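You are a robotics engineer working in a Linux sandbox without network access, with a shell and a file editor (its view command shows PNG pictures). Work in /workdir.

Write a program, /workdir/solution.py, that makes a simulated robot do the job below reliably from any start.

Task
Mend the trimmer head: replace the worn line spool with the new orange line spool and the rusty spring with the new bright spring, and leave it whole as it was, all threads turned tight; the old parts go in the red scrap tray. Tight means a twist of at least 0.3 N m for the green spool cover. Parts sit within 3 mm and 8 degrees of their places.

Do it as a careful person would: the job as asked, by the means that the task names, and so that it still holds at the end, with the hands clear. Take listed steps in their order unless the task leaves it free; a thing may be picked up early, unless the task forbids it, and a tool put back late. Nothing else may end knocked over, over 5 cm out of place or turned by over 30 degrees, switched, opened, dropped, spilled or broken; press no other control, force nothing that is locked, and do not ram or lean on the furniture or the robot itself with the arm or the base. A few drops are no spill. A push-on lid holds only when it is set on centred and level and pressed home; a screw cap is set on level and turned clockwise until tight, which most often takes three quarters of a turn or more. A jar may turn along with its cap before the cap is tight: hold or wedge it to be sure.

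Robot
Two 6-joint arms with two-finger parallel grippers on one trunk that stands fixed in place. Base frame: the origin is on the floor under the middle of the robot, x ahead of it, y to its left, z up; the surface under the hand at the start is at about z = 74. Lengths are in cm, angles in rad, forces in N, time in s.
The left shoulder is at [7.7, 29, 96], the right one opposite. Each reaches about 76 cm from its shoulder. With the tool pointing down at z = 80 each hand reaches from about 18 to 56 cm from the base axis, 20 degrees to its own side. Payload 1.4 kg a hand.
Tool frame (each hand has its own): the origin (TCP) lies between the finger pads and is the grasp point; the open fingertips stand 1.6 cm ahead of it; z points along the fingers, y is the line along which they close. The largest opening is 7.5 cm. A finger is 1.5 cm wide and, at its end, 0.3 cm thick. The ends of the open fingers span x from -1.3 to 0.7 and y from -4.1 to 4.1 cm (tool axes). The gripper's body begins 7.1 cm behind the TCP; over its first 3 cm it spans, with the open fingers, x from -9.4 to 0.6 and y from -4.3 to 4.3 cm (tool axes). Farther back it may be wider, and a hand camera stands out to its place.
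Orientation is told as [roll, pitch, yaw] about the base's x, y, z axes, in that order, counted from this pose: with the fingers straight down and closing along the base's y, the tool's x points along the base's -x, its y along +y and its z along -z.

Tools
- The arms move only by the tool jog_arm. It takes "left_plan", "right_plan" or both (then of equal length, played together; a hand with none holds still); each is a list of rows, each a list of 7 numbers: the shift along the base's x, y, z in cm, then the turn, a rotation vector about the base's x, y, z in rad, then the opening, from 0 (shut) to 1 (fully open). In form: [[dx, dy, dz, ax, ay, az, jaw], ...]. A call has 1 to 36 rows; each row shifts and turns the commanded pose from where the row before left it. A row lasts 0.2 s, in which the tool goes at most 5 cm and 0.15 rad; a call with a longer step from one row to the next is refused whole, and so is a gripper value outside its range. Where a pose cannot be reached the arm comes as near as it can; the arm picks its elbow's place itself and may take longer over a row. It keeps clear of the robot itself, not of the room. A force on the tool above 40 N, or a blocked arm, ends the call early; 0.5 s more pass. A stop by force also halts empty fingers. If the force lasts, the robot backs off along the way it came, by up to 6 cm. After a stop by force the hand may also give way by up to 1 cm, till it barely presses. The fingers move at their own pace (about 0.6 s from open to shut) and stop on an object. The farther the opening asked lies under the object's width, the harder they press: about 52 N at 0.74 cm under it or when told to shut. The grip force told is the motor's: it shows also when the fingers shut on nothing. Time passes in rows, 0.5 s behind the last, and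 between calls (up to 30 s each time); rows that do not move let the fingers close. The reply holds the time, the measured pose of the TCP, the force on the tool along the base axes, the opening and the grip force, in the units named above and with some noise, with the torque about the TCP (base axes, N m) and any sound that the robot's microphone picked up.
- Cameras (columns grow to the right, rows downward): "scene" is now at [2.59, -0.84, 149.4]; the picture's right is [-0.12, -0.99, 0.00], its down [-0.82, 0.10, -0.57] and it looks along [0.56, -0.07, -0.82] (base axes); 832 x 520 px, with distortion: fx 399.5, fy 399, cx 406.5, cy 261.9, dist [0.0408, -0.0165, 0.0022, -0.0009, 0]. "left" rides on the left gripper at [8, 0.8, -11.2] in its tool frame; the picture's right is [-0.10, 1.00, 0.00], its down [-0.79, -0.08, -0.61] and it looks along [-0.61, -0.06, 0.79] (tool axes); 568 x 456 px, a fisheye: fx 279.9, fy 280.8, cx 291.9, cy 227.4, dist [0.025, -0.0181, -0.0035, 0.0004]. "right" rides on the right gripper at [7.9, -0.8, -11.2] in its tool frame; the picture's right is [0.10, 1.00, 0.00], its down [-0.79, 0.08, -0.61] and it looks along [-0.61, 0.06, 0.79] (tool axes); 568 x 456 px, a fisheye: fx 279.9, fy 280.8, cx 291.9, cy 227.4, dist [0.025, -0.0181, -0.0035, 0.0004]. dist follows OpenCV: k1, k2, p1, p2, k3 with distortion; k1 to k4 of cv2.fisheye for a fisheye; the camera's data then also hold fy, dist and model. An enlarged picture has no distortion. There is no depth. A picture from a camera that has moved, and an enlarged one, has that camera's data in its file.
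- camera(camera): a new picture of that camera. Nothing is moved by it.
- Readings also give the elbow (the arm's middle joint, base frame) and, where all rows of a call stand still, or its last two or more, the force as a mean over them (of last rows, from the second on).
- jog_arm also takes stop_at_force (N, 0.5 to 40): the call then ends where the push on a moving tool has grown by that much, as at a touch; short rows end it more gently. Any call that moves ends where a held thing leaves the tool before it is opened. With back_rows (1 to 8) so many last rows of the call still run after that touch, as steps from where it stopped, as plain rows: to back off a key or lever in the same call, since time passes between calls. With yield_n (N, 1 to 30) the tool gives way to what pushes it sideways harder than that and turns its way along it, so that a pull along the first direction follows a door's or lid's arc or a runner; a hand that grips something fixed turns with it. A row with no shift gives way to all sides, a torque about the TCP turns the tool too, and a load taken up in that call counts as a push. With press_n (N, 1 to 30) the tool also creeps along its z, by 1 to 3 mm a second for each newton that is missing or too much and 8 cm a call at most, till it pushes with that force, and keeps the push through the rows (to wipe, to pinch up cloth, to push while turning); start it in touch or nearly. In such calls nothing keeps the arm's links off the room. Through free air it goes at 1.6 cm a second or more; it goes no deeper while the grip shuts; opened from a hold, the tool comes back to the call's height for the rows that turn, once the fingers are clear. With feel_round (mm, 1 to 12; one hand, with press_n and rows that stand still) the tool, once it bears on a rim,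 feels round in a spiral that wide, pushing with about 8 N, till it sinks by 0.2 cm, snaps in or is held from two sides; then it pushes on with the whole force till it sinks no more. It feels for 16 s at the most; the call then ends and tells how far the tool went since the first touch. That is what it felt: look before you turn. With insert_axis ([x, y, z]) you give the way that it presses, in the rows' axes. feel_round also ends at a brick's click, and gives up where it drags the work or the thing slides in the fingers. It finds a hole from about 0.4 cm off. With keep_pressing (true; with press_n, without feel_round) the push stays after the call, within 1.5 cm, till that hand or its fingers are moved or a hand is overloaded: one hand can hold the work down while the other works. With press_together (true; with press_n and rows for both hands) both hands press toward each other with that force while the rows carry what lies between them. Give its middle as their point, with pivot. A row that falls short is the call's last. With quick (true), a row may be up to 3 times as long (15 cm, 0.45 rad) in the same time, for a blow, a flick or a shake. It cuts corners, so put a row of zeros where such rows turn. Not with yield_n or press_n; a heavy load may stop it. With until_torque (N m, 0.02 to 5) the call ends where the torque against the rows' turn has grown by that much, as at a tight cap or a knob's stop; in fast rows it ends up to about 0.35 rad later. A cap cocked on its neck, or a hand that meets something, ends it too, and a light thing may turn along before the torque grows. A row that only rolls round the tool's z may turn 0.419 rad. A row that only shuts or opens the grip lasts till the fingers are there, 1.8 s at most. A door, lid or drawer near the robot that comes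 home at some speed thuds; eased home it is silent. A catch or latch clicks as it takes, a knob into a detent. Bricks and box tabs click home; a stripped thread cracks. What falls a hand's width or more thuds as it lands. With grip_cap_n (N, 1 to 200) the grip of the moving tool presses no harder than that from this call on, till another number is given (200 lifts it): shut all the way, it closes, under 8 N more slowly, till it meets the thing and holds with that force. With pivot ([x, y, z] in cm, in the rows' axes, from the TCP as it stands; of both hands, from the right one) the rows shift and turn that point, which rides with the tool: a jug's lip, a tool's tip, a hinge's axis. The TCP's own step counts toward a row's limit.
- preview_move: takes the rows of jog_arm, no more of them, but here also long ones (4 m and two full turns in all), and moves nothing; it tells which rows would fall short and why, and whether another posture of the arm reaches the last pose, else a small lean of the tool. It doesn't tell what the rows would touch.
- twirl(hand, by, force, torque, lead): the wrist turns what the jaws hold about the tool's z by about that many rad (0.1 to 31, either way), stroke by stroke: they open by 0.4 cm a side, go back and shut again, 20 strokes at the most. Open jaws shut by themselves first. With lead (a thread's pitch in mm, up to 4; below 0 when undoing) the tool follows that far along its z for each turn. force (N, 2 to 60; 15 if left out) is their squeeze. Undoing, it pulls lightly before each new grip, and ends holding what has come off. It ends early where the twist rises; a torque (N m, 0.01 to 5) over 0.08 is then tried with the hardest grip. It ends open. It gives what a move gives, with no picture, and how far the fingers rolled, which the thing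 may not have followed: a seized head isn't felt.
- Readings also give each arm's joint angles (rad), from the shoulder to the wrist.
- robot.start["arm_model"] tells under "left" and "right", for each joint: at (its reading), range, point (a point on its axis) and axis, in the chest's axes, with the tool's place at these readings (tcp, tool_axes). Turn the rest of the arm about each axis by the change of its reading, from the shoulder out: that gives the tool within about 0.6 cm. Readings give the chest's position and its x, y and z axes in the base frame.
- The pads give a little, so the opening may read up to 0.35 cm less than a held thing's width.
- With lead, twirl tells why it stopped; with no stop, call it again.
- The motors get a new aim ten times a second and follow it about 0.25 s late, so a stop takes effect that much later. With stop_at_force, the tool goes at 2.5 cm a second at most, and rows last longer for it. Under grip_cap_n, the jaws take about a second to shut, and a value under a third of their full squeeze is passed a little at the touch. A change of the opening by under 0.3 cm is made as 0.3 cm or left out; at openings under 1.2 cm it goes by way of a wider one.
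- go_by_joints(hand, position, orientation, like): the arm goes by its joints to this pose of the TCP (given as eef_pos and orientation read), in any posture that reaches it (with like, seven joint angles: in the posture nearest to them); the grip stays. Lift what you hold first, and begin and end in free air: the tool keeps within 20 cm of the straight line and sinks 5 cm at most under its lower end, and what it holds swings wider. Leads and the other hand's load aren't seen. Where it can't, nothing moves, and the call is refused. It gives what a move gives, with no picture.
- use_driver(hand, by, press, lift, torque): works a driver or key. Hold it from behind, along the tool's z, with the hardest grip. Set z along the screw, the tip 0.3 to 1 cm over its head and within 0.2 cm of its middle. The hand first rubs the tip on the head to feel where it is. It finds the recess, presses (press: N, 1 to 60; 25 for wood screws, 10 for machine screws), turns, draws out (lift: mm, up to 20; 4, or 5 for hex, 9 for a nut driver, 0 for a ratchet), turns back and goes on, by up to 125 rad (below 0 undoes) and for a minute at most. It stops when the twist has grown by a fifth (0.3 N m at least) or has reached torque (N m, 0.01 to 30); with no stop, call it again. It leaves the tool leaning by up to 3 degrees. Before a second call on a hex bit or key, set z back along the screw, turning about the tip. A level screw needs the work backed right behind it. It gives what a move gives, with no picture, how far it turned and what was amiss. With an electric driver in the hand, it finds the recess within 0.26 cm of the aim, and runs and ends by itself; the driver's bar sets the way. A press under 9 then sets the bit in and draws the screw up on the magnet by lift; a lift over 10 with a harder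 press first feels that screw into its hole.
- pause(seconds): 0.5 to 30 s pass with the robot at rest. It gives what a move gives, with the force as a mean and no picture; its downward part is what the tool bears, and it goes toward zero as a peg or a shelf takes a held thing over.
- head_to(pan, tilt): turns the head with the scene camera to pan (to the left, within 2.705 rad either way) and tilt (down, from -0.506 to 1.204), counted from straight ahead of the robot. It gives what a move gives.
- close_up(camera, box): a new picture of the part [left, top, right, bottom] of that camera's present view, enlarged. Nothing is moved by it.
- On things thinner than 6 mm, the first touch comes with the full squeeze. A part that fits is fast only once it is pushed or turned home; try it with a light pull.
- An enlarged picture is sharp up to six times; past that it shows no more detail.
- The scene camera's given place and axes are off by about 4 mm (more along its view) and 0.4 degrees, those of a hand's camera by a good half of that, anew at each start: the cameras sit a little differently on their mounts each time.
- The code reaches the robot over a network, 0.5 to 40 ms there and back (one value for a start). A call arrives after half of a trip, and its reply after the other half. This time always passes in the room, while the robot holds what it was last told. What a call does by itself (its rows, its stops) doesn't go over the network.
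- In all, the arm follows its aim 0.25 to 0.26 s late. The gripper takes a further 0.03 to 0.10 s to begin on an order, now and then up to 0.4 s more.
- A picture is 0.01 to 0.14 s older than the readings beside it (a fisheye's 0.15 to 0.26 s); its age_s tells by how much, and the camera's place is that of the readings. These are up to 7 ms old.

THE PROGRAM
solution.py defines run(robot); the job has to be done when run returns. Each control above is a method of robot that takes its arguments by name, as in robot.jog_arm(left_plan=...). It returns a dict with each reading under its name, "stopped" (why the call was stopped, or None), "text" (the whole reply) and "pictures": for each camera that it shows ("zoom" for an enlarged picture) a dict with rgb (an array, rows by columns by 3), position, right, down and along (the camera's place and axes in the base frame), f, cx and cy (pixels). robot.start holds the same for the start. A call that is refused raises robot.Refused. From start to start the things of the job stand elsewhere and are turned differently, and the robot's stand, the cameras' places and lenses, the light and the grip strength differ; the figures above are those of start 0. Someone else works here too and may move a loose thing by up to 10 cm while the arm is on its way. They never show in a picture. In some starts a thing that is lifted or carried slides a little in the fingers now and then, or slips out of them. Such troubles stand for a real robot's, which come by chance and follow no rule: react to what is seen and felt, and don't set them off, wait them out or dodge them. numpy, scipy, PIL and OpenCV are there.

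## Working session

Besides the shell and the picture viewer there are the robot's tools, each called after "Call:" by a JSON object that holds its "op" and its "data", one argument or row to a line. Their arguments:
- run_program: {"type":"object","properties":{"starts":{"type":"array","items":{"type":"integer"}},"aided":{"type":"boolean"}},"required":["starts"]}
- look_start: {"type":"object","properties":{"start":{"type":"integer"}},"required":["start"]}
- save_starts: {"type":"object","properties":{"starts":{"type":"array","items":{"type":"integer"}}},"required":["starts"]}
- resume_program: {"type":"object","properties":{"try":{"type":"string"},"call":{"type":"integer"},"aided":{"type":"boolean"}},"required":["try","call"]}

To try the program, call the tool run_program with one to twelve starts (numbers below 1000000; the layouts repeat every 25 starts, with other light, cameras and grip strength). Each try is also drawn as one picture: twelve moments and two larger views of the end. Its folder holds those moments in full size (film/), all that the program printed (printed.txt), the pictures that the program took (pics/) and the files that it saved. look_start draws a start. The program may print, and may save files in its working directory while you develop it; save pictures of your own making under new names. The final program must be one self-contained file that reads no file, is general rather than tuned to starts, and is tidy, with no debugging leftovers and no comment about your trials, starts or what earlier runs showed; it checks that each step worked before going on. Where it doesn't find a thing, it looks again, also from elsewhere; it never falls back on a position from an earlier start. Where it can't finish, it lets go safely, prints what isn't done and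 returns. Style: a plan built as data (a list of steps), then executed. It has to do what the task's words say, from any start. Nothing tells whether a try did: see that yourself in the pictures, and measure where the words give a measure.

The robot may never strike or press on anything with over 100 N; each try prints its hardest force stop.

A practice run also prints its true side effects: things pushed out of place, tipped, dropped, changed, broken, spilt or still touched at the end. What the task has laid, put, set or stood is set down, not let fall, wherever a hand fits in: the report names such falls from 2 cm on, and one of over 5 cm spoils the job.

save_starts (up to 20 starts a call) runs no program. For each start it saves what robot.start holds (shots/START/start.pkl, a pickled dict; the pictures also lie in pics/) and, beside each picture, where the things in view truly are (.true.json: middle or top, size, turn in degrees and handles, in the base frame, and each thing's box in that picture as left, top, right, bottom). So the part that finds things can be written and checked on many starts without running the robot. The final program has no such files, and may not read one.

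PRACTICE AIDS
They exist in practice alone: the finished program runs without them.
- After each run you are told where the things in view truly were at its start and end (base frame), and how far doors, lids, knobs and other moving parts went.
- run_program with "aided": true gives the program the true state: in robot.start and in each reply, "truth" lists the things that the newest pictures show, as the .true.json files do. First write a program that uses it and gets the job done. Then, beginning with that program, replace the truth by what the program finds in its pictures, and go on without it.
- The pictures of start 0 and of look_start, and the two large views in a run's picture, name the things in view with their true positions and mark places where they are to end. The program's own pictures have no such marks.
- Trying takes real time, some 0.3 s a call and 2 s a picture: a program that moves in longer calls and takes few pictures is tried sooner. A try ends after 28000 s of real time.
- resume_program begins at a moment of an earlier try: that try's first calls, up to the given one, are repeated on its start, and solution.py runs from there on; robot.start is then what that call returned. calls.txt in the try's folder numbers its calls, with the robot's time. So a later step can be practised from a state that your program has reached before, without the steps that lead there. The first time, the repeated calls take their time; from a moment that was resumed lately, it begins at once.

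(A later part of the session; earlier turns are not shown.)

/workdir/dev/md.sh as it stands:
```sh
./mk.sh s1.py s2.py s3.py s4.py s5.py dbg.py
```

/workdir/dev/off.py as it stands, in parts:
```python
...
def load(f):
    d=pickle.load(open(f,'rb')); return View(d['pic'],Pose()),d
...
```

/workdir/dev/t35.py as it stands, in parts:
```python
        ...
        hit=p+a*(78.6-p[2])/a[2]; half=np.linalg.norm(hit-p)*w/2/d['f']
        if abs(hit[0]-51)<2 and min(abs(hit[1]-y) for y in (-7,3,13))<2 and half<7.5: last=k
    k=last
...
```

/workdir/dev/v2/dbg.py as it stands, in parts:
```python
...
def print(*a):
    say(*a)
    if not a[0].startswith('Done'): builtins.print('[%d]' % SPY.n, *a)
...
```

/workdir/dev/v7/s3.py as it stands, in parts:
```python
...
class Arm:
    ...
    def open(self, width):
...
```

View /tmp/springs_040.png

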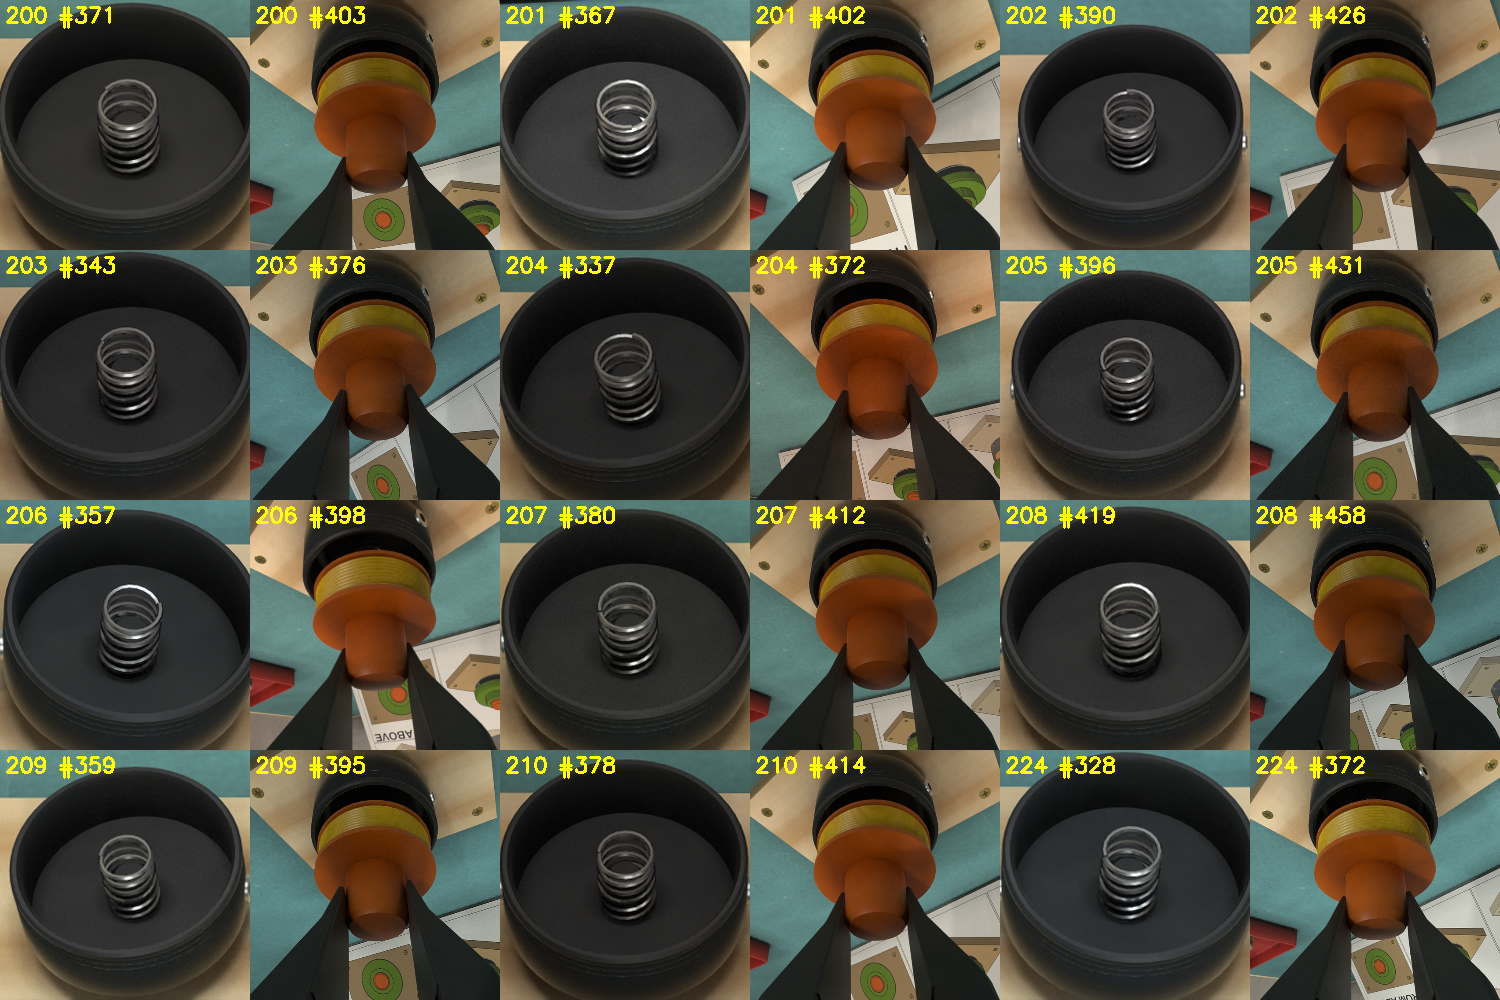

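Call:
{"op": "run_program", "data": {
  "starts": [211,212,213,214,215,216,217,218,219,220,221,222],
  "aided": false
}}

```text
start 211: the program ran to its end; ended at 879 s after 583 calls; force stops 0; side effects: none; picture: runs/041_start211/film.png
truly, at the start (base frame, cm): bright spring middle [52.7, 16.8, 75.4], turned -69.0 degrees; orange line spool middle [50.5, 25.1, 76.9], turned 31.0 degrees; green spool cover middle [51.0, 3.0, 80.2], turned -90.0 degrees; worn line spool middle [51.0, 3.0, 80.1], turned -90.0 degrees; trimmer scrap top [54.5, -35.0, 74.4], turned -90.0 degrees; red scrap tray middle [54.5, -35.0, 75.5], turned -90.0 degrees
truly, at the end (base frame, cm): bright spring middle [50.9, 3.0, 78.6], turned -85.0 degrees; orange line spool middle [51.0, 3.0, 80.1], turned 6.0 degrees; green spool cover middle [51.0, 3.0, 80.2], turned -69.0 degrees; worn line spool middle [54.0, -32.3, 77.3], turned -129.0 degrees; rusty spring middle [56.8, -40.2, 75.8], turned -143.0 degrees; trimmer scrap top [54.5, -35.0, 74.4], turned -90.0 degrees
Done: find the head, the tray and the new parts
Done: unscrew the cover and set it aside
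Done: put the worn spool in the scrap tray
Done: put the rusty spring in the scrap tray
Done: set the bright spring on its post
Done: set the orange spool over the spring
Trouble in "set the cover on and screw it tight": the left hand does not see the spool cover where it was
Done: set the cover on and screw it tight
Done: take the hands away and look the work over

start 212: the program ran to its end; ended at 819 s after 538 calls; force stops 0; side effects: none; picture: runs/041_start212/film.png
truly, at the start (base frame, cm): bright spring middle [53.5, 34.2, 75.4], turned -105.0 degrees; orange line spool middle [57.9, 24.9, 76.9], turned 53.0 degrees; green spool cover middle [51.0, 3.0, 80.2], turned -90.0 degrees; worn line spool middle [51.0, 3.0, 80.1], turned -90.0 degrees; trimmer scrap top [54.5, -35.0, 74.4], turned -90.0 degrees
truly, at the end (base frame, cm): orange line spool middle [51.0, 3.1, 80.1], turned 27.0 degrees; green spool cover middle [51.0, 3.0, 80.2], turned -78.0 degrees; worn line spool middle [53.8, -32.0, 77.3], turned -128.0 degrees; rusty spring middle [52.8, -40.2, 75.8], turned -139.0 degrees; trimmer scrap top [54.5, -35.0, 74.4], turned -90.0 degrees; red scrap tray middle [54.5, -35.0, 75.5], turned -90.0 degrees
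Done: find the head, the tray and the new parts
Done: unscrew the cover and set it aside
Done: put the worn spool in the scrap tray
Done: put the rusty spring in the scrap tray
Done: set the bright spring on its post
Done: set the orange spool over the spring
Done: set the cover on and screw it tight
Done: take the hands away and look the work over

start 213: the program ran to its end; ended at 869 s after 574 calls; force stops 0; side effects: none; picture: runs/041_start213/film.png
truly, at the start (base frame, cm): bright spring middle [40.9, -4.3, 75.4], turned -93.0 degrees; orange line spool middle [62.7, 23.4, 76.9], turned 7.0 degrees; green spool cover middle [51.0, -12.0, 80.2], turned -90.0 degrees; worn line spool middle [51.0, -12.0, 80.1], turned -90.0 degrees; trimmer scrap top [54.5, -50.0, 74.4], turned -90.0 degrees; red scrap tray middle [54.5, -50.0, 75.5], turned -90.0 degrees
truly, at the end (base frame, cm): bright spring middle [51.0, -12.0, 78.6], turned -120.0 degrees; orange line spool middle [51.0, -12.1, 80.1], turned -28.0 degrees; green spool cover middle [51.0, -12.0, 80.2], turned -21.0 degrees; worn line spool middle [53.8, -46.8, 77.3], turned -126.0 degrees; rusty spring middle [53.5, -55.6, 75.4], turned -179.0 degrees; trimmer scrap top [54.5, -50.0, 74.4], turned -90.0 degrees; red scrap tray middle [54.5, -50.0, 75.5], turned -90.0 degrees
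Done: find the head, the tray and the new parts
Done: unscrew the cover and set it aside
Done: put the worn spool in the scrap tray
Done: put the rusty spring in the scrap tray
Trouble in "set the bright spring on its post": the right hand does not see the bright spring where it was
Done: set the bright spring on its post
Done: set the orange spool over the spring
Done: set the cover on and screw it tight
Done: take the hands away and look the work over

start 214: the program ran to its end; ended at 814 s after 528 calls; force stops 0; side effects: none; picture: runs/041_start214/film.png
truly, at the start (base frame, cm): bright spring middle [36.0, 5.4, 75.4], turned -64.0 degrees; orange line spool middle [55.1, 3.8, 76.9], turned -108.0 degrees; green spool cover middle [51.0, -17.0, 80.2], turned -90.0 degrees; worn line spool middle [51.0, -17.0, 80.1], turned -90.0 degrees; trimmer scrap top [54.5, -55.0, 74.4], turned -90.0 degrees; red scrap tray middle [54.5, -55.0, 75.5], turned -90.0 degrees
truly, at the end (base frame, cm): bright spring middle [51.0, -17.1, 78.6], turned -92.0 degrees; orange line spool middle [51.0, -17.1, 80.1], turned -127.0 degrees; green spool cover middle [51.0, -17.0, 80.2], turned -163.0 degrees; worn line spool middle [53.6, -51.8, 77.3], turned -131.0 degrees; rusty spring middle [52.7, -59.9, 75.8], turned -139.0 degrees; trimmer scrap top [54.5, -55.0, 74.4], turned -90.0 degrees; red scrap tray middle [54.5, -55.0, 75.5], turned -90.0 degrees
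Done: find the head, the tray and the new parts
Done: unscrew the cover and set it aside
Done: put the worn spool in the scrap tray
Done: put the rusty spring in the scrap tray
Done: set the bright spring on its post
Done: set the orange spool over the spring
Done: set the cover on and screw it tight
Done: take the hands away and look the work over

start 215: the program ran to its end; ended at 813 s after 537 calls; force stops 0; side effects: none; picture: runs/041_start215/film.png
truly, at the start (base frame, cm): bright spring middle [30.1, 17.7, 75.4], turned 94.0 degrees; orange line spool middle [65.0, 29.5, 76.9], turned -96.0 degrees; green spool cover middle [51.0, 13.0, 80.2], turned -90.0 degrees; worn line spool middle [51.0, 13.0, 80.1], turned -90.0 degrees; trimmer scrap top [54.5, -25.0, 74.4], turned -90.0 degrees; red scrap tray middle [54.5, -25.0, 75.5], turned -90.0 degrees
truly, at the end (base frame, cm): bright spring middle [50.9, 13.0, 78.6], turned 100.0 degrees; orange line spool middle [51.0, 13.0, 80.1], turned -116.0 degrees; green spool cover middle [51.0, 13.0, 80.2], turned -25.0 degrees; worn line spool middle [54.3, -22.3, 77.3], turned -125.0 degrees; rusty spring middle [57.1, -30.4, 75.8], turned -136.0 degrees; trimmer scrap top [54.5, -25.0, 74.4], turned -90.0 degrees
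Done: find the head, the tray and the new parts
Done: unscrew the cover and set it aside
Done: put the worn spool in the scrap tray
Done: put the rusty spring in the scrap tray
Done: set the bright spring on its post
Done: set the orange spool over the spring
Done: set the cover on and screw it tight
Done: take the hands away and look the work over

start 216: the program ran to its end; ended at 866 s after 578 calls; force stops 0; side effects: none; picture: runs/041_start216/film.png
truly, at the start (base frame, cm): bright spring middle [43.5, 30.2, 75.4], turned -138.0 degrees; orange line spool middle [54.2, 24.1, 76.9], turned -134.0 degrees; green spool cover middle [51.0, 3.0, 80.2], turned -90.0 degrees; worn line spool middle [51.0, 3.0, 80.1], turned -90.0 degrees; trimmer scrap top [54.5, -35.0, 74.4], turned -90.0 degrees
truly, at the end (base frame, cm): orange line spool middle [51.0, 3.1, 80.1], turned -157.0 degrees; green spool cover middle [51.0, 3.0, 80.2], turned -60.0 degrees; worn line spool middle [53.9, -32.2, 77.3], turned -130.0 degrees; rusty spring middle [56.4, -40.3, 75.8], turned -138.0 degrees; trimmer scrap top [54.5, -35.0, 74.4], turned -90.0 degrees; red scrap tray middle [54.5, -35.0, 75.5], turned -90.0 degrees
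Done: find the head, the tray and the new parts
Done: unscrew the cover and set it aside
Done: put the worn spool in the scrap tray
Done: put the rusty spring in the scrap tray
Done: set the bright spring on its post
Done: set the orange spool over the spring
Done: set the cover on and screw it tight
Done: take the hands away and look the work over

start 217: the program ran to its end; ended at 824 s after 553 calls; force stops 0; side effects: none; picture: runs/041_start217/film.png
truly, at the start (base frame, cm): bright spring middle [53.4, 25.0, 75.4], turned -172.0 degrees; orange line spool middle [51.0, 32.8, 76.9], turned 85.0 degrees; green spool cover middle [51.0, 13.0, 80.2], turned -90.0 degrees; worn line spool middle [51.0, 13.0, 80.1], turned -90.0 degrees; trimmer scrap top [54.5, -25.0, 74.4], turned -90.0 degrees; red scrap tray middle [54.5, -25.0, 75.5], turned -90.0 degrees
truly, at the end (base frame, cm): bright spring middle [50.9, 13.0, 78.6], turned 175.0 degrees; orange line spool middle [50.9, 13.0, 80.1], turned 60.0 degrees; green spool cover middle [51.0, 13.0, 80.2], turned -20.0 degrees; worn line spool middle [54.3, -22.5, 77.3], turned -124.0 degrees; rusty spring middle [57.4, -30.4, 75.8], turned -133.0 degrees; trimmer scrap top [54.5, -25.0, 74.4], turned -90.0 degrees
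Done: find the head, the tray and the new parts
Done: unscrew the cover and set it aside
Done: put the worn spool in the scrap tray
Done: put the rusty spring in the scrap tray
Done: set the bright spring on its post
Done: set the orange spool over the spring
Done: set the cover on and screw it tight
Done: take the hands away and look the work over

start 218: the program ran to its end; ended at 904 s after 601 calls; force stops 0; side effects: none; picture: runs/041_start218/film.png
truly, at the start (base frame, cm): bright spring middle [50.1, 35.9, 75.4], turned -150.0 degrees; orange line spool middle [44.4, 25.3, 76.9], turned -135.0 degrees; green spool cover middle [51.0, 13.0, 80.2], turned -90.0 degrees; worn line spool middle [51.0, 13.0, 80.1], turned -90.0 degrees; trimmer scrap top [54.5, -25.0, 74.4], turned -90.0 degrees; red scrap tray middle [54.5, -25.0, 75.5], turned -90.0 degrees
truly, at the end (base frame, cm): orange line spool middle [50.9, 13.0, 80.1], turned -149.0 degrees; green spool cover middle [51.0, 13.0, 80.2], turned -34.0 degrees; worn line spool middle [54.1, -22.4, 77.3], turned -125.0 degrees; rusty spring middle [57.0, -30.4, 75.8], turned -135.0 degrees; trimmer scrap top [54.5, -25.0, 74.4], turned -90.0 degrees
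Done: find the head, the tray and the new parts
Done: unscrew the cover and set it aside
Done: put the worn spool in the scrap tray
Done: put the rusty spring in the scrap tray
Done: set the bright spring on its post
Done: set the orange spool over the spring
Trouble in "set the cover on and screw it tight": the left arm's move ended early: stopped in row 7 (left hand): the held thing left the tool; the commanded pose is now the measured one
Done: set the cover on and screw it tight
Done: take the hands away and look the work over

start 219: the program ran to its end; ended at 841 s after 560 calls; force stops 1, the hardest at 40 N; side effects: none; picture: runs/041_start219/film.png
truly, at the start (base frame, cm): bright spring middle [43.9, 24.4, 75.4], turned 166.0 degrees; orange line spool middle [56.3, 20.9, 76.9], turned 18.0 degrees; green spool cover middle [51.0, -7.0, 80.2], turned -90.0 degrees; worn line spool middle [51.0, -7.0, 80.1], turned -90.0 degrees; trimmer scrap top [54.5, -45.0, 74.4], turned -90.0 degrees
truly, at the end (base frame, cm): bright spring middle [50.9, -7.0, 78.6], turned 129.0 degrees; orange line spool middle [51.0, -7.0, 80.1], turned -13.0 degrees; green spool cover middle [51.0, -7.0, 80.2], turned -161.0 degrees; worn line spool middle [53.9, -41.9, 77.3], turned -131.0 degrees; rusty spring middle [55.8, -49.9, 75.8], turned -140.0 degrees; trimmer scrap top [54.5, -45.0, 74.4], turned -90.0 degrees; red scrap tray middle [54.5, -45.0, 75.5], turned -90.0 degrees
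Done: find the head, the tray and the new parts
Trouble in "unscrew the cover and set it aside": the right arm's move ended early: stopped in row 5 (right hand): the force on the tool passed its limit at 40 N (the readings are from after the stop); the commanded pose is now the measured one
Done: unscrew the cover and set it aside
Done: put the worn spool in the scrap tray
Done: put the rusty spring in the scrap tray
Done: set the bright spring on its post
Done: set the orange spool over the spring
Done: set the cover on and screw it tight
Done: take the hands away and look the work over

start 220: the program ran to its end; ended at 794 s after 529 calls; force stops 0; side effects: none; picture: runs/041_start220/film.png
truly, at the start (base frame, cm): bright spring middle [37.2, 5.5, 75.4], turned -166.0 degrees; orange line spool middle [51.5, 3.7, 76.9], turned 150.0 degrees; green spool cover middle [51.0, -12.0, 80.2], turned -90.0 degrees; worn line spool middle [51.0, -12.0, 80.1], turned -90.0 degrees; trimmer scrap top [54.5, -50.0, 74.4], turned -90.0 degrees; red scrap tray middle [54.5, -50.0, 75.5], turned -90.0 degrees
truly, at the end (base frame, cm): bright spring middle [50.9, -12.1, 78.6], turned 167.0 degrees; orange line spool middle [51.0, -12.1, 80.1], turned 135.0 degrees; green spool cover middle [51.0, -12.0, 80.2], turned -156.0 degrees; worn line spool middle [53.7, -46.9, 77.3], turned -130.0 degrees; rusty spring middle [55.5, -54.9, 75.8], turned -124.0 degrees; trimmer scrap top [54.5, -50.0, 74.4], turned -90.0 degrees; red scrap tray middle [54.5, -50.0, 75.5], turned -90.0 degrees
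Done: find the head, the tray and the new parts
Done: unscrew the cover and set it aside
Done: put the worn spool in the scrap tray
Done: put the rusty spring in the scrap tray
Done: set the bright spring on its post
Done: set the orange spool over the spring
Done: set the cover on and screw it tight
Done: take the hands away and look the work over

start 221: the program ran to its end; ended at 859 s after 581 calls; force stops 0; side effects: none; picture: runs/041_start221/film.png
truly, at the start (base frame, cm): bright spring middle [50.4, 14.4, 75.4], turned 32.0 degrees; orange line spool middle [58.9, 30.5, 76.9], turned -64.0 degrees; green spool cover middle [51.0, 3.0, 80.2], turned -90.0 degrees; worn line spool middle [51.0, 3.0, 80.1], turned -90.0 degrees; trimmer scrap top [54.5, -35.0, 74.4], turned -90.0 degrees; red scrap tray middle [54.5, -35.0, 75.5], turned -90.0 degrees
truly, at the end (base frame, cm): bright spring middle [51.0, 3.0, 78.6], turned 34.0 degrees; orange line spool middle [51.1, 2.9, 80.1], turned -96.0 degrees; green spool cover middle [51.0, 3.0, 80.2], turned -131.0 degrees; worn line spool middle [53.9, -32.2, 77.3], turned -128.0 degrees; rusty spring middle [57.1, -40.1, 75.8], turned -137.0 degrees; trimmer scrap top [54.5, -35.0, 74.4], turned -90.0 degrees; red scrap tray middle [54.5, -35.0, 75.5], turned -90.0 degrees
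Done: find the head, the tray and the new parts
Done: unscrew the cover and set it aside
Done: put the worn spool in the scrap tray
Done: put the rusty spring in the scrap tray
Done: set the bright spring on its post
Done: set the orange spool over the spring
Done: set the cover on and screw it tight
Done: take the hands away and look the work over

start 222: the program ran to its end; ended at 818 s after 546 calls; force stops 0; side effects: none; picture: runs/041_start222/film.png
truly, at the start (base frame, cm): bright spring middle [39.6, 15.9, 75.4], turned 36.0 degrees; orange line spool middle [66.9, 26.9, 76.9], turned 40.0 degrees; green spool cover middle [51.0, 13.0, 80.2], turned -90.0 degrees; worn line spool middle [51.0, 13.0, 80.1], turned -90.0 degrees; trimmer scrap top [54.5, -25.0, 74.4], turned -90.0 degrees; red scrap tray middle [54.5, -25.0, 75.5], turned -90.0 degrees
truly, at the end (base frame, cm): bright spring middle [51.0, 13.0, 78.6], turned 38.0 degrees; orange line spool middle [51.0, 13.0, 80.1], turned 22.0 degrees; green spool cover middle [51.0, 13.0, 80.2], turned -154.0 degrees; worn line spool middle [54.0, -22.5, 77.3], turned -125.0 degrees; rusty spring middle [57.1, -30.3, 75.8], turned -135.0 degrees; trimmer scrap top [54.5, -25.0, 74.4], turned -90.0 degrees
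Done: find the head, the tray and the new parts
Done: unscrew the cover and set it aside
Done: put the worn spool in the scrap tray
Done: put the rusty spring in the scrap tray
Done: set the bright spring on its post
Done: set the orange spool over the spring
Done: set the cover on and screw it tight
Done: take the hands away and look the work over
```

```bash
cd /workdir; ls runs/040_start208/pics/*scene.png; python3 - <<'E'
import glob, cv2, numpy as np
fs=sorted(glob.glob('/workdir/runs/040_start208/pics/*scene.png'))[-6:]
t=[]
for f in fs:
    im=cv2.imread(f)[80:400,150:650].copy(); cv2.putText(im,f[-13:-10],(5,22),0,0.7,(0,255,255),2); t.append(im)
cv2.imwrite('/tmp/s208.png',np.vstack([np.hstack(t[:3]),np.hstack(t[3:])]))
E
```

```text
runs/040_start208/pics/000_scene.png
runs/040_start208/pics/011_scene.png
runs/040_start208/pics/012_scene.png
runs/040_start208/pics/014_scene.png
runs/040_start208/pics/016_scene.png
runs/040_start208/pics/018_scene.png
runs/040_start208/pics/020_scene.png
runs/040_start208/pics/027_scene.png
runs/040_start208/pics/200_scene.png
runs/040_start208/pics/250_scene.png
runs/040_start208/pics/302_scene.png
runs/040_start208/pics/355_scene.png
runs/040_start208/pics/403_scene.png
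runs/040_start208/pics/417_scene.png
runs/040_start208/pics/421_scene.png
runs/040_start208/pics/475_scene.png
```

```bash
cd /workdir; python3 dev/t35.py 041; grep -n -v -E "^[0-9]+ [0-9.]+ s (jog_arm|pause|close_up|go_by_joints|camera|head_to)$" runs/041_start219/calls.txt | head; ls runs/041_start219/pics/*.png | sed 's/.*\///' | head -40 | tr '\n' ' '; echo; sed -n 1,215p runs/041_start219/calls.txt | awk '{printf "%s:%s:%s ", $1,$2,substr($4,1,3)}'; echo; ls runs/041_start219/film
```

```text
35:35 38.1 s preview_move
36:36 38.2 s preview_move
128:128 213.4 s preview_move
143:143 231.9 s preview_move
173:173 267.4 s preview_move
174:174 267.4 s preview_move
213:213 320.3 s preview_move
214:214 320.3 s preview_move
255:255 380.0 s preview_move
256:256 380.2 s preview_move
000_left.png 000_right.png 000_scene.png 011_scene.png 012_scene.png 013_zoom.png 014_scene.png 015_zoom.png 016_scene.png 017_zoom.png 018_scene.png 019_zoom.png 020_scene.png 021_zoom.png 022_zoom.png 028_zoom.png 029_scene.png 035_right.png 037_zoom.png 045_zoom.png 067_zoom.png 089_zoom.png 114_zoom.png 139_zoom.png 161_zoom.png 163_right.png 176_zoom.png 178_right.png 191_zoom.png 192_zoom.png 198_zoom.png 199_zoom.png 200_zoom.png 201_zoom.png 202_zoom.png 203_scene.png 209_zoom.png 212_zoom.png 221_zoom.png 223_right.png 
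1:1.0:pau 2:1.8:go_ 3:2.8:pau 4:3.5:go_ 5:7.9:jog 6:12.3:jog 7:13.4:hea 8:14.4:pau 9:14.4:cam 10:14.5:cam 11:14.6:clo 12:14.8:cam 13:14.8:clo 14:15.2:cam 15:15.3:clo 16:15.5:cam 17:15.6:clo 18:15.8:cam 19:15.9:clo 20:21.7:clo 21:23.1:pau 22:23.9:go_ 23:24.9:pau 24:25.6:go_ 25:25.7:clo 26:25.8:cam 27:26.8:jog 28:32.5:jog 29:33.9:jog 30:34.9:pau 31:35.0:cam 32:36.0:pau 33:36.0:clo 34:38.1:jog 35:38.1:pre 36:38.2:pre 37:42.3:jog 38:43.3:pau 39:43.4:clo 40:45.7:jog 41:46.6:jog 42:48.4:jog 43:50.5:jog 44:52.9:jog 45:55.2:jog 46:57.6:jog 47:59.9:jog 48:62.3:jog 49:64.8:jog 50:65.8:jog 51:67.3:jog 52:68.0:go_ 53:70.0:jog 54:77.1:jog 55:78.2:pau 56:78.2:clo 57:80.3:jog 58:81.2:jog 59:83.0:jog 60:85.1:jog 61:87.5:jog 62:89.8:jog 63:92.2:jog 64:94.5:jog 65:96.8:jog 66:99.4:jog 67:100.3:jog 68:101.5:jog 69:102.2:go_ 70:104.2:jog 71:111.3:jog 72:112.3:pau 73:112.4:clo 74:114.3:jog 75:115.2:jog 76:116.2:jog 77:117.1:jog 78:118.0:jog 79:119.8:jog 80:121.9:jog 81:124.3:jog 82:126.6:jog 83:129.0:jog 84:131.3:jog 85:133.4:jog 86:136.0:jog 87:136.9:jog 88:138.1:jog 89:138.8:go_ 90:140.8:jog 91:147.9:jog 92:148.9:pau 93:149.0:clo 94:151.1:jog 95:152.1:jog 96:153.0:jog 97:153.9:jog 98:154.9:jog 99:155.8:jog 100:157.6:jog 101:159.9:jog 102:162.2:jog 103:164.6:jog 104:166.9:jog 105:169.3:jog 106:171.6:jog 107:174.2:jog 108:175.1:jog 109:176.3:jog 110:177.0:go_ 111:178.9:jog 112:186.1:jog 113:187.1:pau 114:187.2:clo 115:189.3:jog 116:190.2:jog 117:191.2:jog 118:192.1:jog 119:193.8:jog 120:196.0:jog 121:198.3:jog 122:200.7:jog 123:203.0:jog 124:205.4:jog 125:207.5:jog 126:210.1:jog 127:213.4:jog 128:213.4:pre 129:215.5:jog 130:219.3:jog 131:221.8:jog 132:222.8:pau 133:222.9:clo 134:224.0:pau 135:224.0:cam 136:225.9:jog 137:226.9:jog 138:228.3:jog 139:229.4:pau 140:230.1:go_ 141:231.2:pau 142:231.9:go_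 143:231.9:pre 144:233.7:jog 145:235.2:jog 146:236.3:pau 147:236.3:clo 148:237.4:pau 149:237.4:cam 150:239.6:jog 151:240.5:jog 152:241.5:jog 153:242.4:jog 154:245.2:jog 155:246.1:jog 156:247.2:jog 157:248.0:go_ 158:250.7:jog 159:252.9:jog 160:258.0:jog 161:258.1:clo 162:258.2:clo 163:259.3:pau 164:260.1:go_ 165:261.1:pau 166:261.8:go_ 167:261.9:clo 168:262.2:clo 169:266.7:clo 170:266.8:clo 171:266.9:clo 172:267.3:cam 173:267.4:pre 174:267.4:pre 175:268.6:jog 176:274.3:jog 177:275.4:pau 178:275.4:clo 179:277.6:jog 180:278.7:pau 181:278.7:clo 182:281.0:jog 183:283.1:jog 184:286.7:jog 185:288.9:jog 186:293.0:jog 187:294.8:jog 188:295.8:pau 189:295.8:clo 190:297.0:pau 191:297.0:cam 192:299.3:jog 193:300.2:jog 194:302.8:jog 195:303.7:jog 196:304.8:jog 197:305.6:go_ 198:308.3:jog 199:310.3:jog 200:314.6:jog 201:314.7:clo 202:315.0:clo 203:316.1:pau 204:316.9:go_ 205:317.9:pau 206:318.7:go_ 207:318.7:clo 208:319.0:clo 209:319.4:clo 210:319.6:clo 211:319.8:clo 212:320.2:cam 213:320.3:pre 214:320.3:pre 215:321.9:jog 
00_0s.png
01_16s.png
02_48s.png
03_102s.png
04_148s.png
05_231s.png
06_316s.png
07_423s.png
08_475s.png
09_588s.png
10_689s.png
11_841s.pngTraceback (most recent call last):
  File "/workdir/dev/t35.py", line 14, in <module>
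    while ds[k]['position'][2]>130: k+=1
          ~~^^^
TypeError: list indices must be integers or slices, not NoneType
```

View /tmp/s208.png

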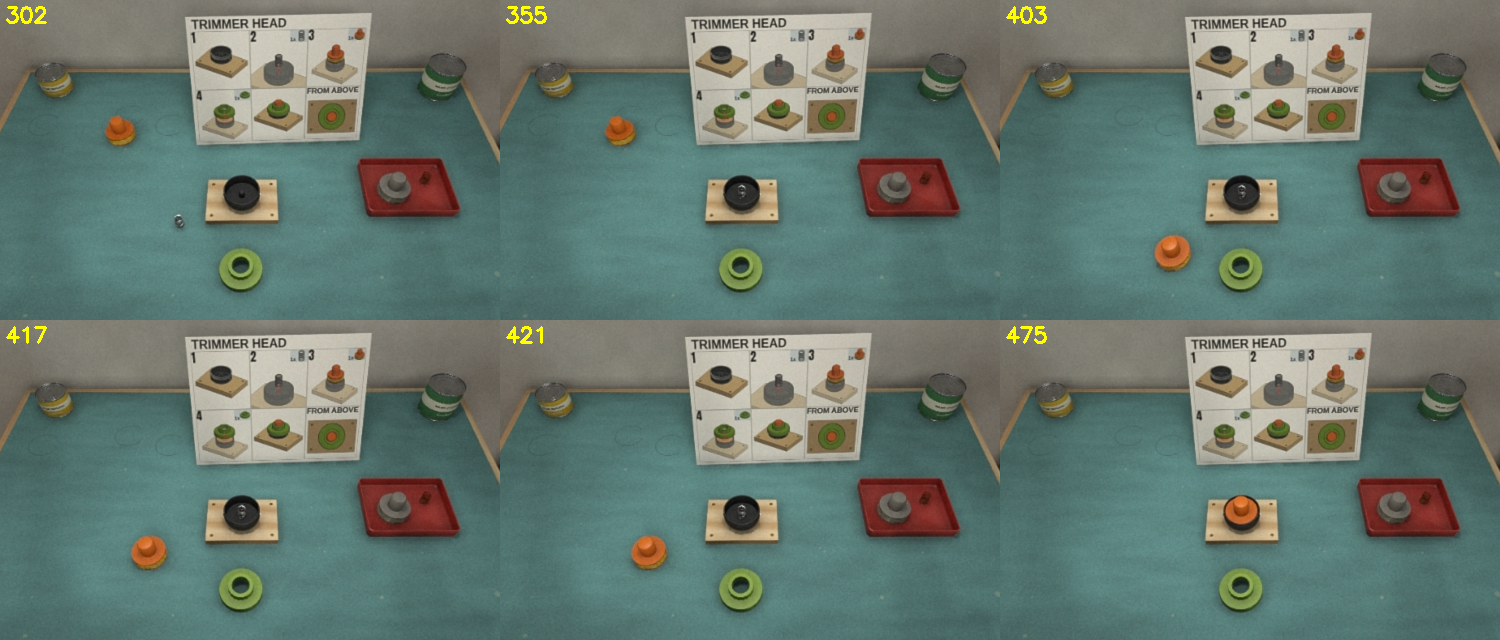

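```bash
cd /workdir; sed -i 's/(-7,3,13)/(-17,-12,-7,3,13)/' dev/t35.py; python3 dev/t35.py 041; python3 - <<'E'
import glob, cv2, numpy as np, json
r='/workdir/runs/041_start219/'
fs=[r+'pics/161_zoom.png',r+'pics/163_right.png',r+'film/05_231s.png',r+'pics/176_zoom.png',r+'pics/178_right.png',r+'pics/203_scene.png']
t=[]
for f in fs:
    im=cv2.resize(cv2.imread(f),(560,420)); cv2.putText(im,f.split('/')[-1],(5,22),0,0.7,(0,255,255),2); t.append(im)
    if 'pics' in f: d=json.load(open(f[:-4]+'.json')); print(f[-14:], d['position'], d['along'])
cv2.imwrite('/tmp/s219.png',np.vstack([np.hstack(t[:3]),np.hstack(t[3:])]))
E
ls runs/041_start213/pics/*.png | sed 's/.*\///' | tr '\n' ' '; echo; ls runs/041_start218/pics/*.png | sed 's/.*\///' | tail -45 | tr '\n' ' '
```

```text
s/161_zoom.png [25.3, -14.74, 88.09] [0.622, 0.6213, -0.4767]
/163_right.png [25.29, -14.74, 88.08] [0.6218, 0.6212, -0.4771]
s/176_zoom.png [25.64, -14.52, 88.69] [0.6235, 0.6305, -0.4622]
/178_right.png [25.65, -14.51, 88.71] [0.6237, 0.6308, -0.4617]
/203_scene.png [2.74, 0.01, 149.52] [0.5811, 0.0004, -0.8139]
000_left.png 000_right.png 000_scene.png 011_scene.png 012_scene.png 013_zoom.png 014_scene.png 015_zoom.png 016_scene.png 017_zoom.png 018_scene.png 019_zoom.png 020_scene.png 021_zoom.png 026_zoom.png 027_scene.png 033_right.png 035_zoom.png 043_zoom.png 066_zoom.png 090_zoom.png 115_zoom.png 136_zoom.png 160_zoom.png 180_zoom.png 182_right.png 194_zoom.png 199_zoom.png 200_zoom.png 201_zoom.png 202_zoom.png 203_zoom.png 204_scene.png 210_zoom.png 213_zoom.png 222_zoom.png 224_right.png 234_zoom.png 235_zoom.png 241_zoom.png 242_zoom.png 243_zoom.png 244_zoom.png 245_zoom.png 246_scene.png 253_zoom.png 255_zoom.png 259_zoom.png 261_zoom.png 275_zoom.png 277_right.png 288_zoom.png 289_zoom.png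 294_zoom.png 295_zoom.png 296_zoom.png 297_scene.png 303_zoom.png 311_zoom.png 312_scene.png 313_zoom.png 314_zoom.png 315_zoom.png 316_scene.png 321_left.png 323_zoom.png 332_zoom.png 336_zoom.png 347_zoom.png 349_zoom.png 355_zoom.png 357_zoom.png 370_zoom.png 375_zoom.png 376_zoom.png 377_zoom.png 378_scene.png 389_zoom.png 393_zoom.png 406_zoom.png 408_zoom.png 416_zoom.png 418_zoom.png 424_zoom.png 426_zoom.png 435_zoom.png 440_zoom.png 441_zoom.png 442_scene.png 449_zoom.png 452_zoom.png 460_zoom.png 462_zoom.png 467_zoom.png 469_zoom.png 482_zoom.png 486_zoom.png 493_zoom.png 515_zoom.png 540_zoom.png 565_zoom.png 587_zoom.png 612_zoom.png 619_zoom.png 620_zoom.png 621_zoom.png 623_zoom.png 624_zoom.png 
344_zoom.png 349_zoom.png 351_zoom.png 357_zoom.png 359_zoom.png 368_zoom.png 373_zoom.png 374_zoom.png 375_zoom.png 376_scene.png 383_zoom.png 386_zoom.png 397_zoom.png 399_zoom.png 406_zoom.png 408_zoom.png 418_zoom.png 423_zoom.png 424_zoom.png 425_scene.png 432_zoom.png 435_zoom.png 451_zoom.png 452_scene.png 458_zoom.png 460_zoom.png 470_zoom.png 473_zoom.png 482_zoom.png 484_zoom.png 489_zoom.png 491_zoom.png 500_zoom.png 504_zoom.png 510_zoom.png 534_zoom.png 556_zoom.png 581_zoom.png 606_zoom.png 639_zoom.png 646_zoom.png 647_zoom.png 648_zoom.png 649_zoom.png 650_zoom.png 
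```

View /tmp/s219.png

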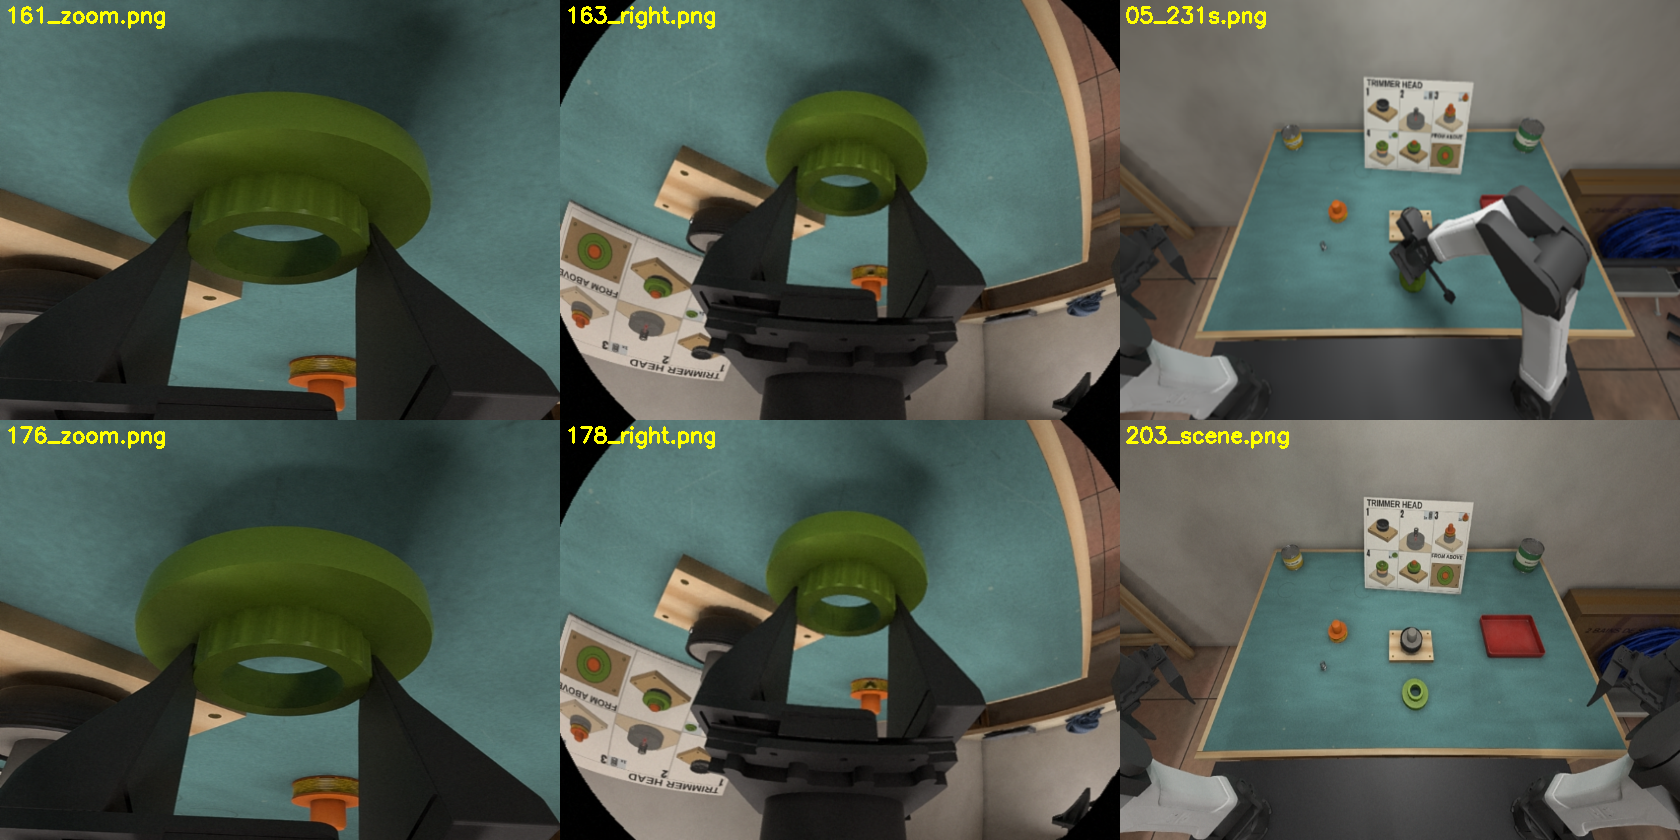

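```bash
cd /workdir; python3 - <<'E'
import glob, cv2, numpy as np, json
a='/workdir/runs/041_start213/pics/'; b='/workdir/runs/041_start218/pics/'; c='/workdir/runs/041_start211/pics/'
fs=[a+n for n in ('242_zoom.png','255_zoom.png','261_zoom.png','275_zoom.png','277_right.png','289_zoom.png','297_scene.png','312_scene.png')]+[b+n for n in ('425_scene.png','452_scene.png')]+sorted(glob.glob(c+'*scene.png'))[-3:-1]
t=[]
for f in fs:
    im=cv2.imread(f)
    if 'scene' in f: im=im[80:420,200:680]
    im=cv2.resize(im,(420,310)); cv2.putText(im,f.split('/')[-3][-3:]+' '+f.split('/')[-1],(5,22),0,0.7,(0,255,255),2); t.append(im)
cv2.imwrite('/tmp/s213.png',np.vstack([np.hstack(t[k:k+4]) for k in (0,4,8)]))
E
```

```text
(no output)
```

View /tmp/s213.png

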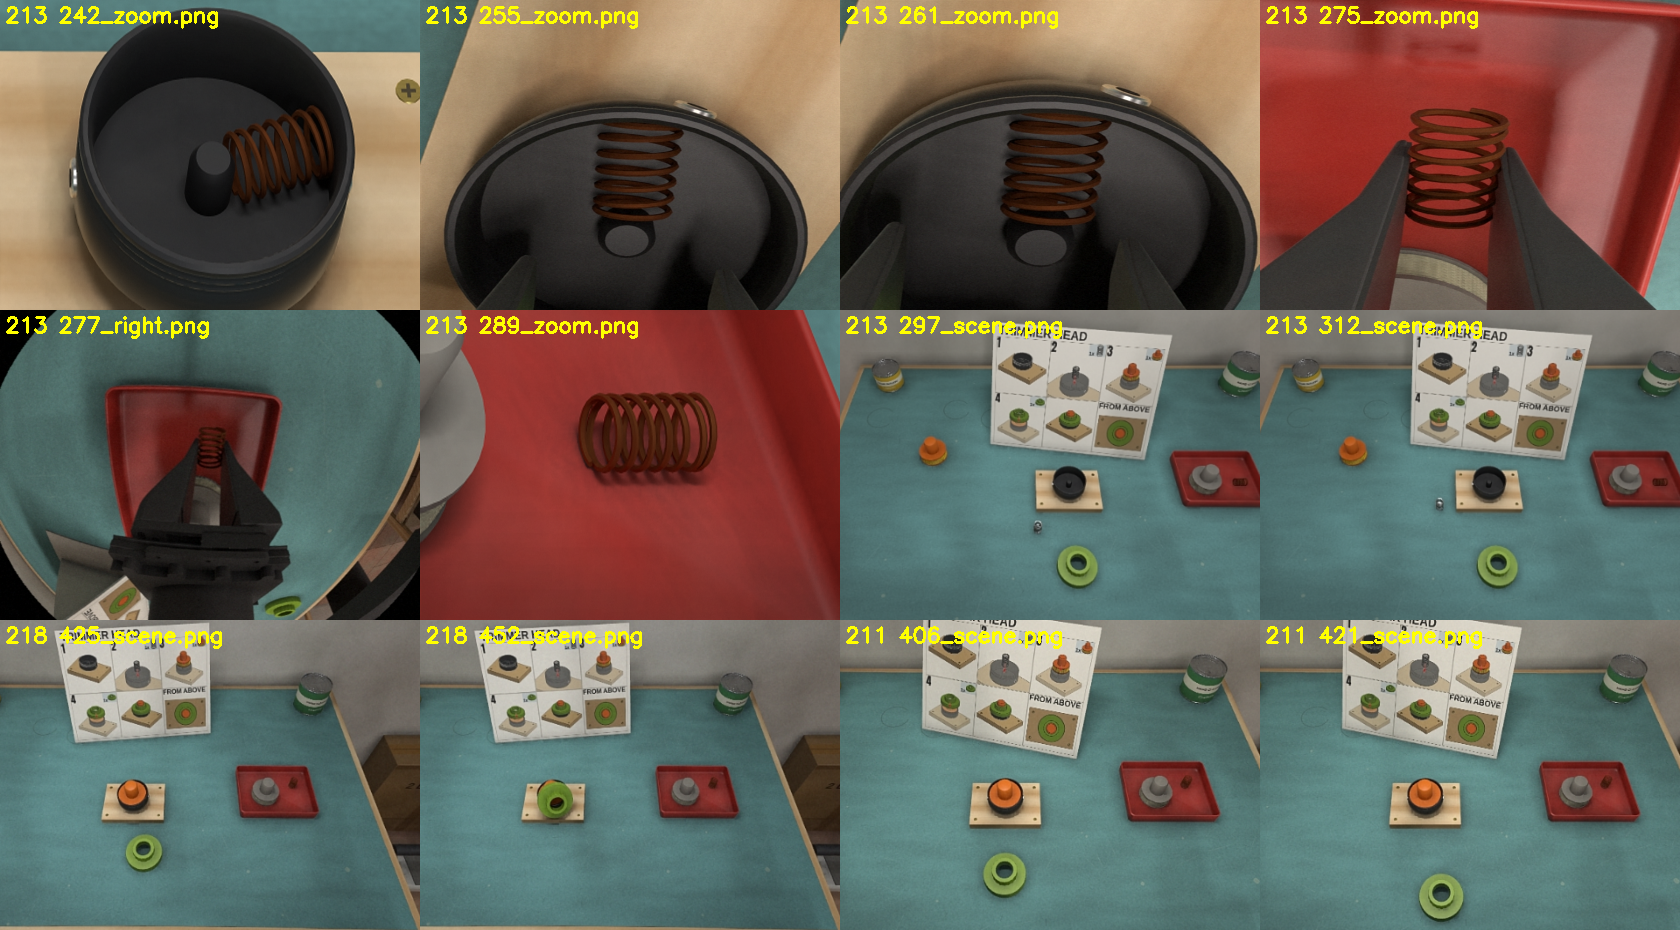

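View /tmp/springs_041.png

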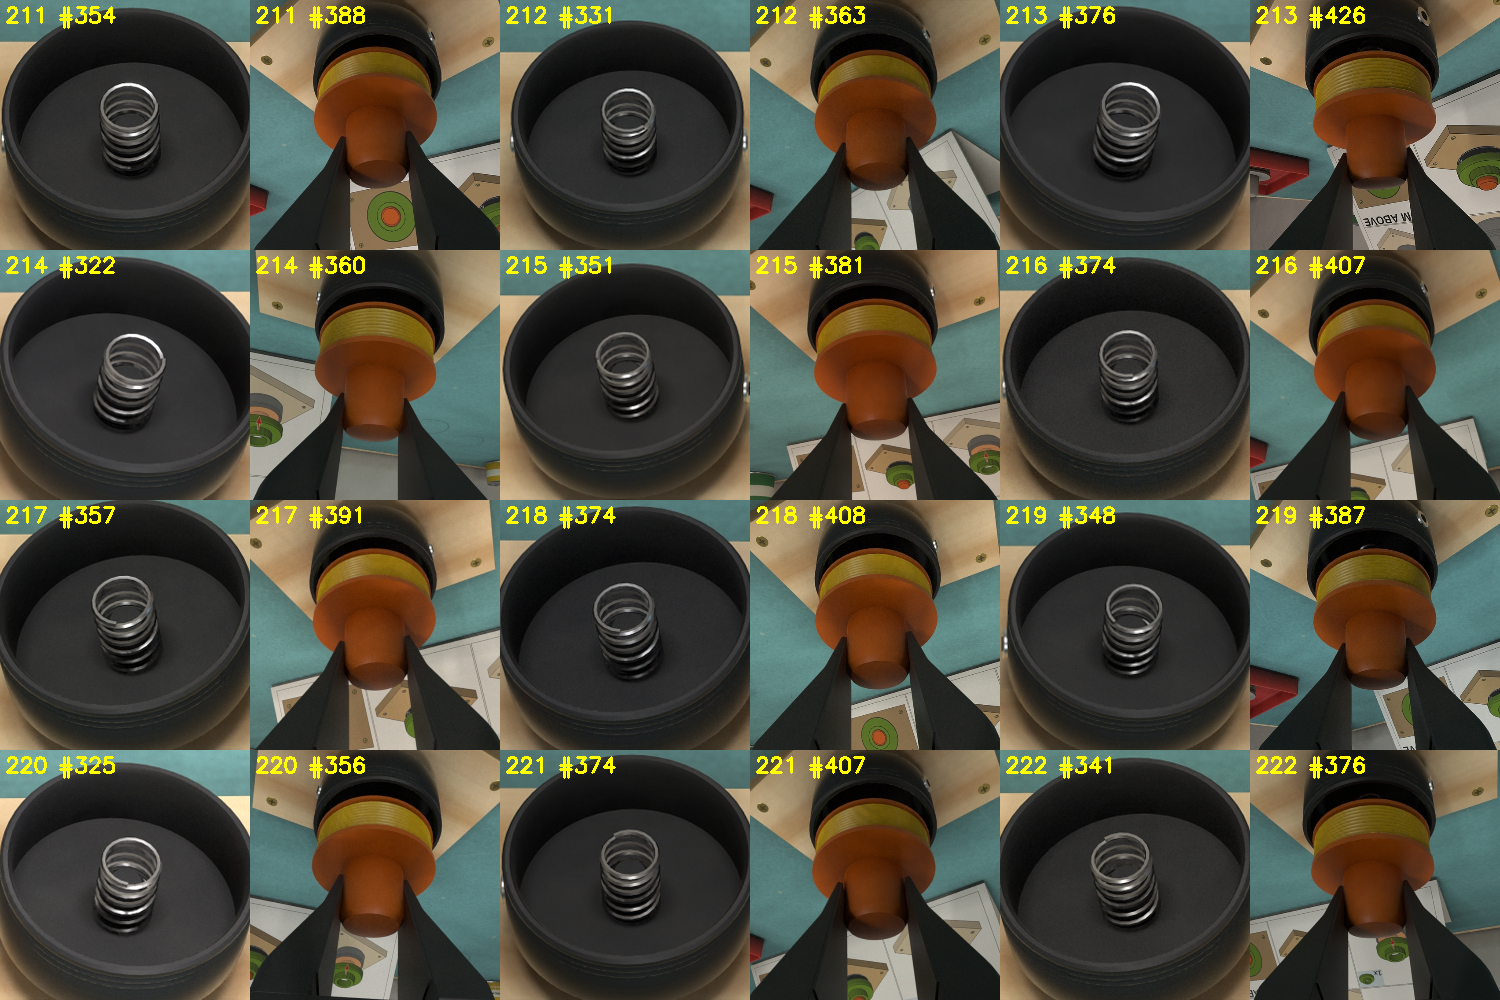

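```bash
cd /workdir; md5sum solution.py; cp solution.py dev/v7/solution_final.py; cd dev; ./md.sh; wc -l ../solution.py
```

```text
79247c75166ff0ee62a31a3ec32d51e8  solution.py
1640 ../solution.py
```

Call:
{"op": "run_program", "data": {
  "starts": [219,213],
  "aided": true
}}

```text
start 219: the program ran to its end; ended at 845 s after 551 calls; force stops 0; side effects: none; picture: runs/042_start219/film.png
truly, at the start (base frame, cm): bright spring middle [43.9, 24.4, 75.4], turned 166.0 degrees; orange line spool middle [56.3, 20.9, 76.9], turned 18.0 degrees; green spool cover middle [51.0, -7.0, 80.2], turned -90.0 degrees; worn line spool middle [51.0, -7.0, 80.1], turned -90.0 degrees; trimmer scrap top [54.5, -45.0, 74.4], turned -90.0 degrees
truly, at the end (base frame, cm): bright spring middle [50.9, -7.0, 78.6], turned 129.0 degrees; orange line spool middle [51.0, -7.0, 80.1], turned -12.0 degrees; green spool cover middle [51.0, -7.0, 80.2], turned -13.0 degrees; worn line spool middle [53.9, -42.1, 77.3], turned -127.0 degrees; rusty spring middle [56.8, -50.1, 75.8], turned -137.0 degrees; trimmer scrap top [54.5, -45.0, 74.4], turned -90.0 degrees; red scrap tray middle [54.5, -45.0, 75.5], turned -90.0 degrees
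[531] real 829s, cpu 47s, pics 94

start 213: the program ran to its end; ended at 839 s after 563 calls; force stops 0; side effects: none; picture: runs/042_start213/film.png
truly, at the start (base frame, cm): bright spring middle [40.9, -4.3, 75.4], turned -93.0 degrees; orange line spool middle [62.7, 23.4, 76.9], turned 7.0 degrees; green spool cover middle [51.0, -12.0, 80.2], turned -90.0 degrees; worn line spool middle [51.0, -12.0, 80.1], turned -90.0 degrees; trimmer scrap top [54.5, -50.0, 74.4], turned -90.0 degrees; red scrap tray middle [54.5, -50.0, 75.5], turned -90.0 degrees
truly, at the end (base frame, cm): orange line spool middle [51.0, -12.1, 80.1], turned -30.0 degrees; green spool cover middle [51.0, -12.0, 80.2], turned -26.0 degrees; worn line spool middle [53.5, -46.8, 77.3], turned -132.0 degrees; rusty spring middle [52.8, -54.8, 75.8], turned -133.0 degrees; trimmer scrap top [54.5, -50.0, 74.4], turned -90.0 degrees; red scrap tray middle [54.5, -50.0, 75.5], turned -90.0 degrees
[544] real 834s, cpu 47s, pics 94
```

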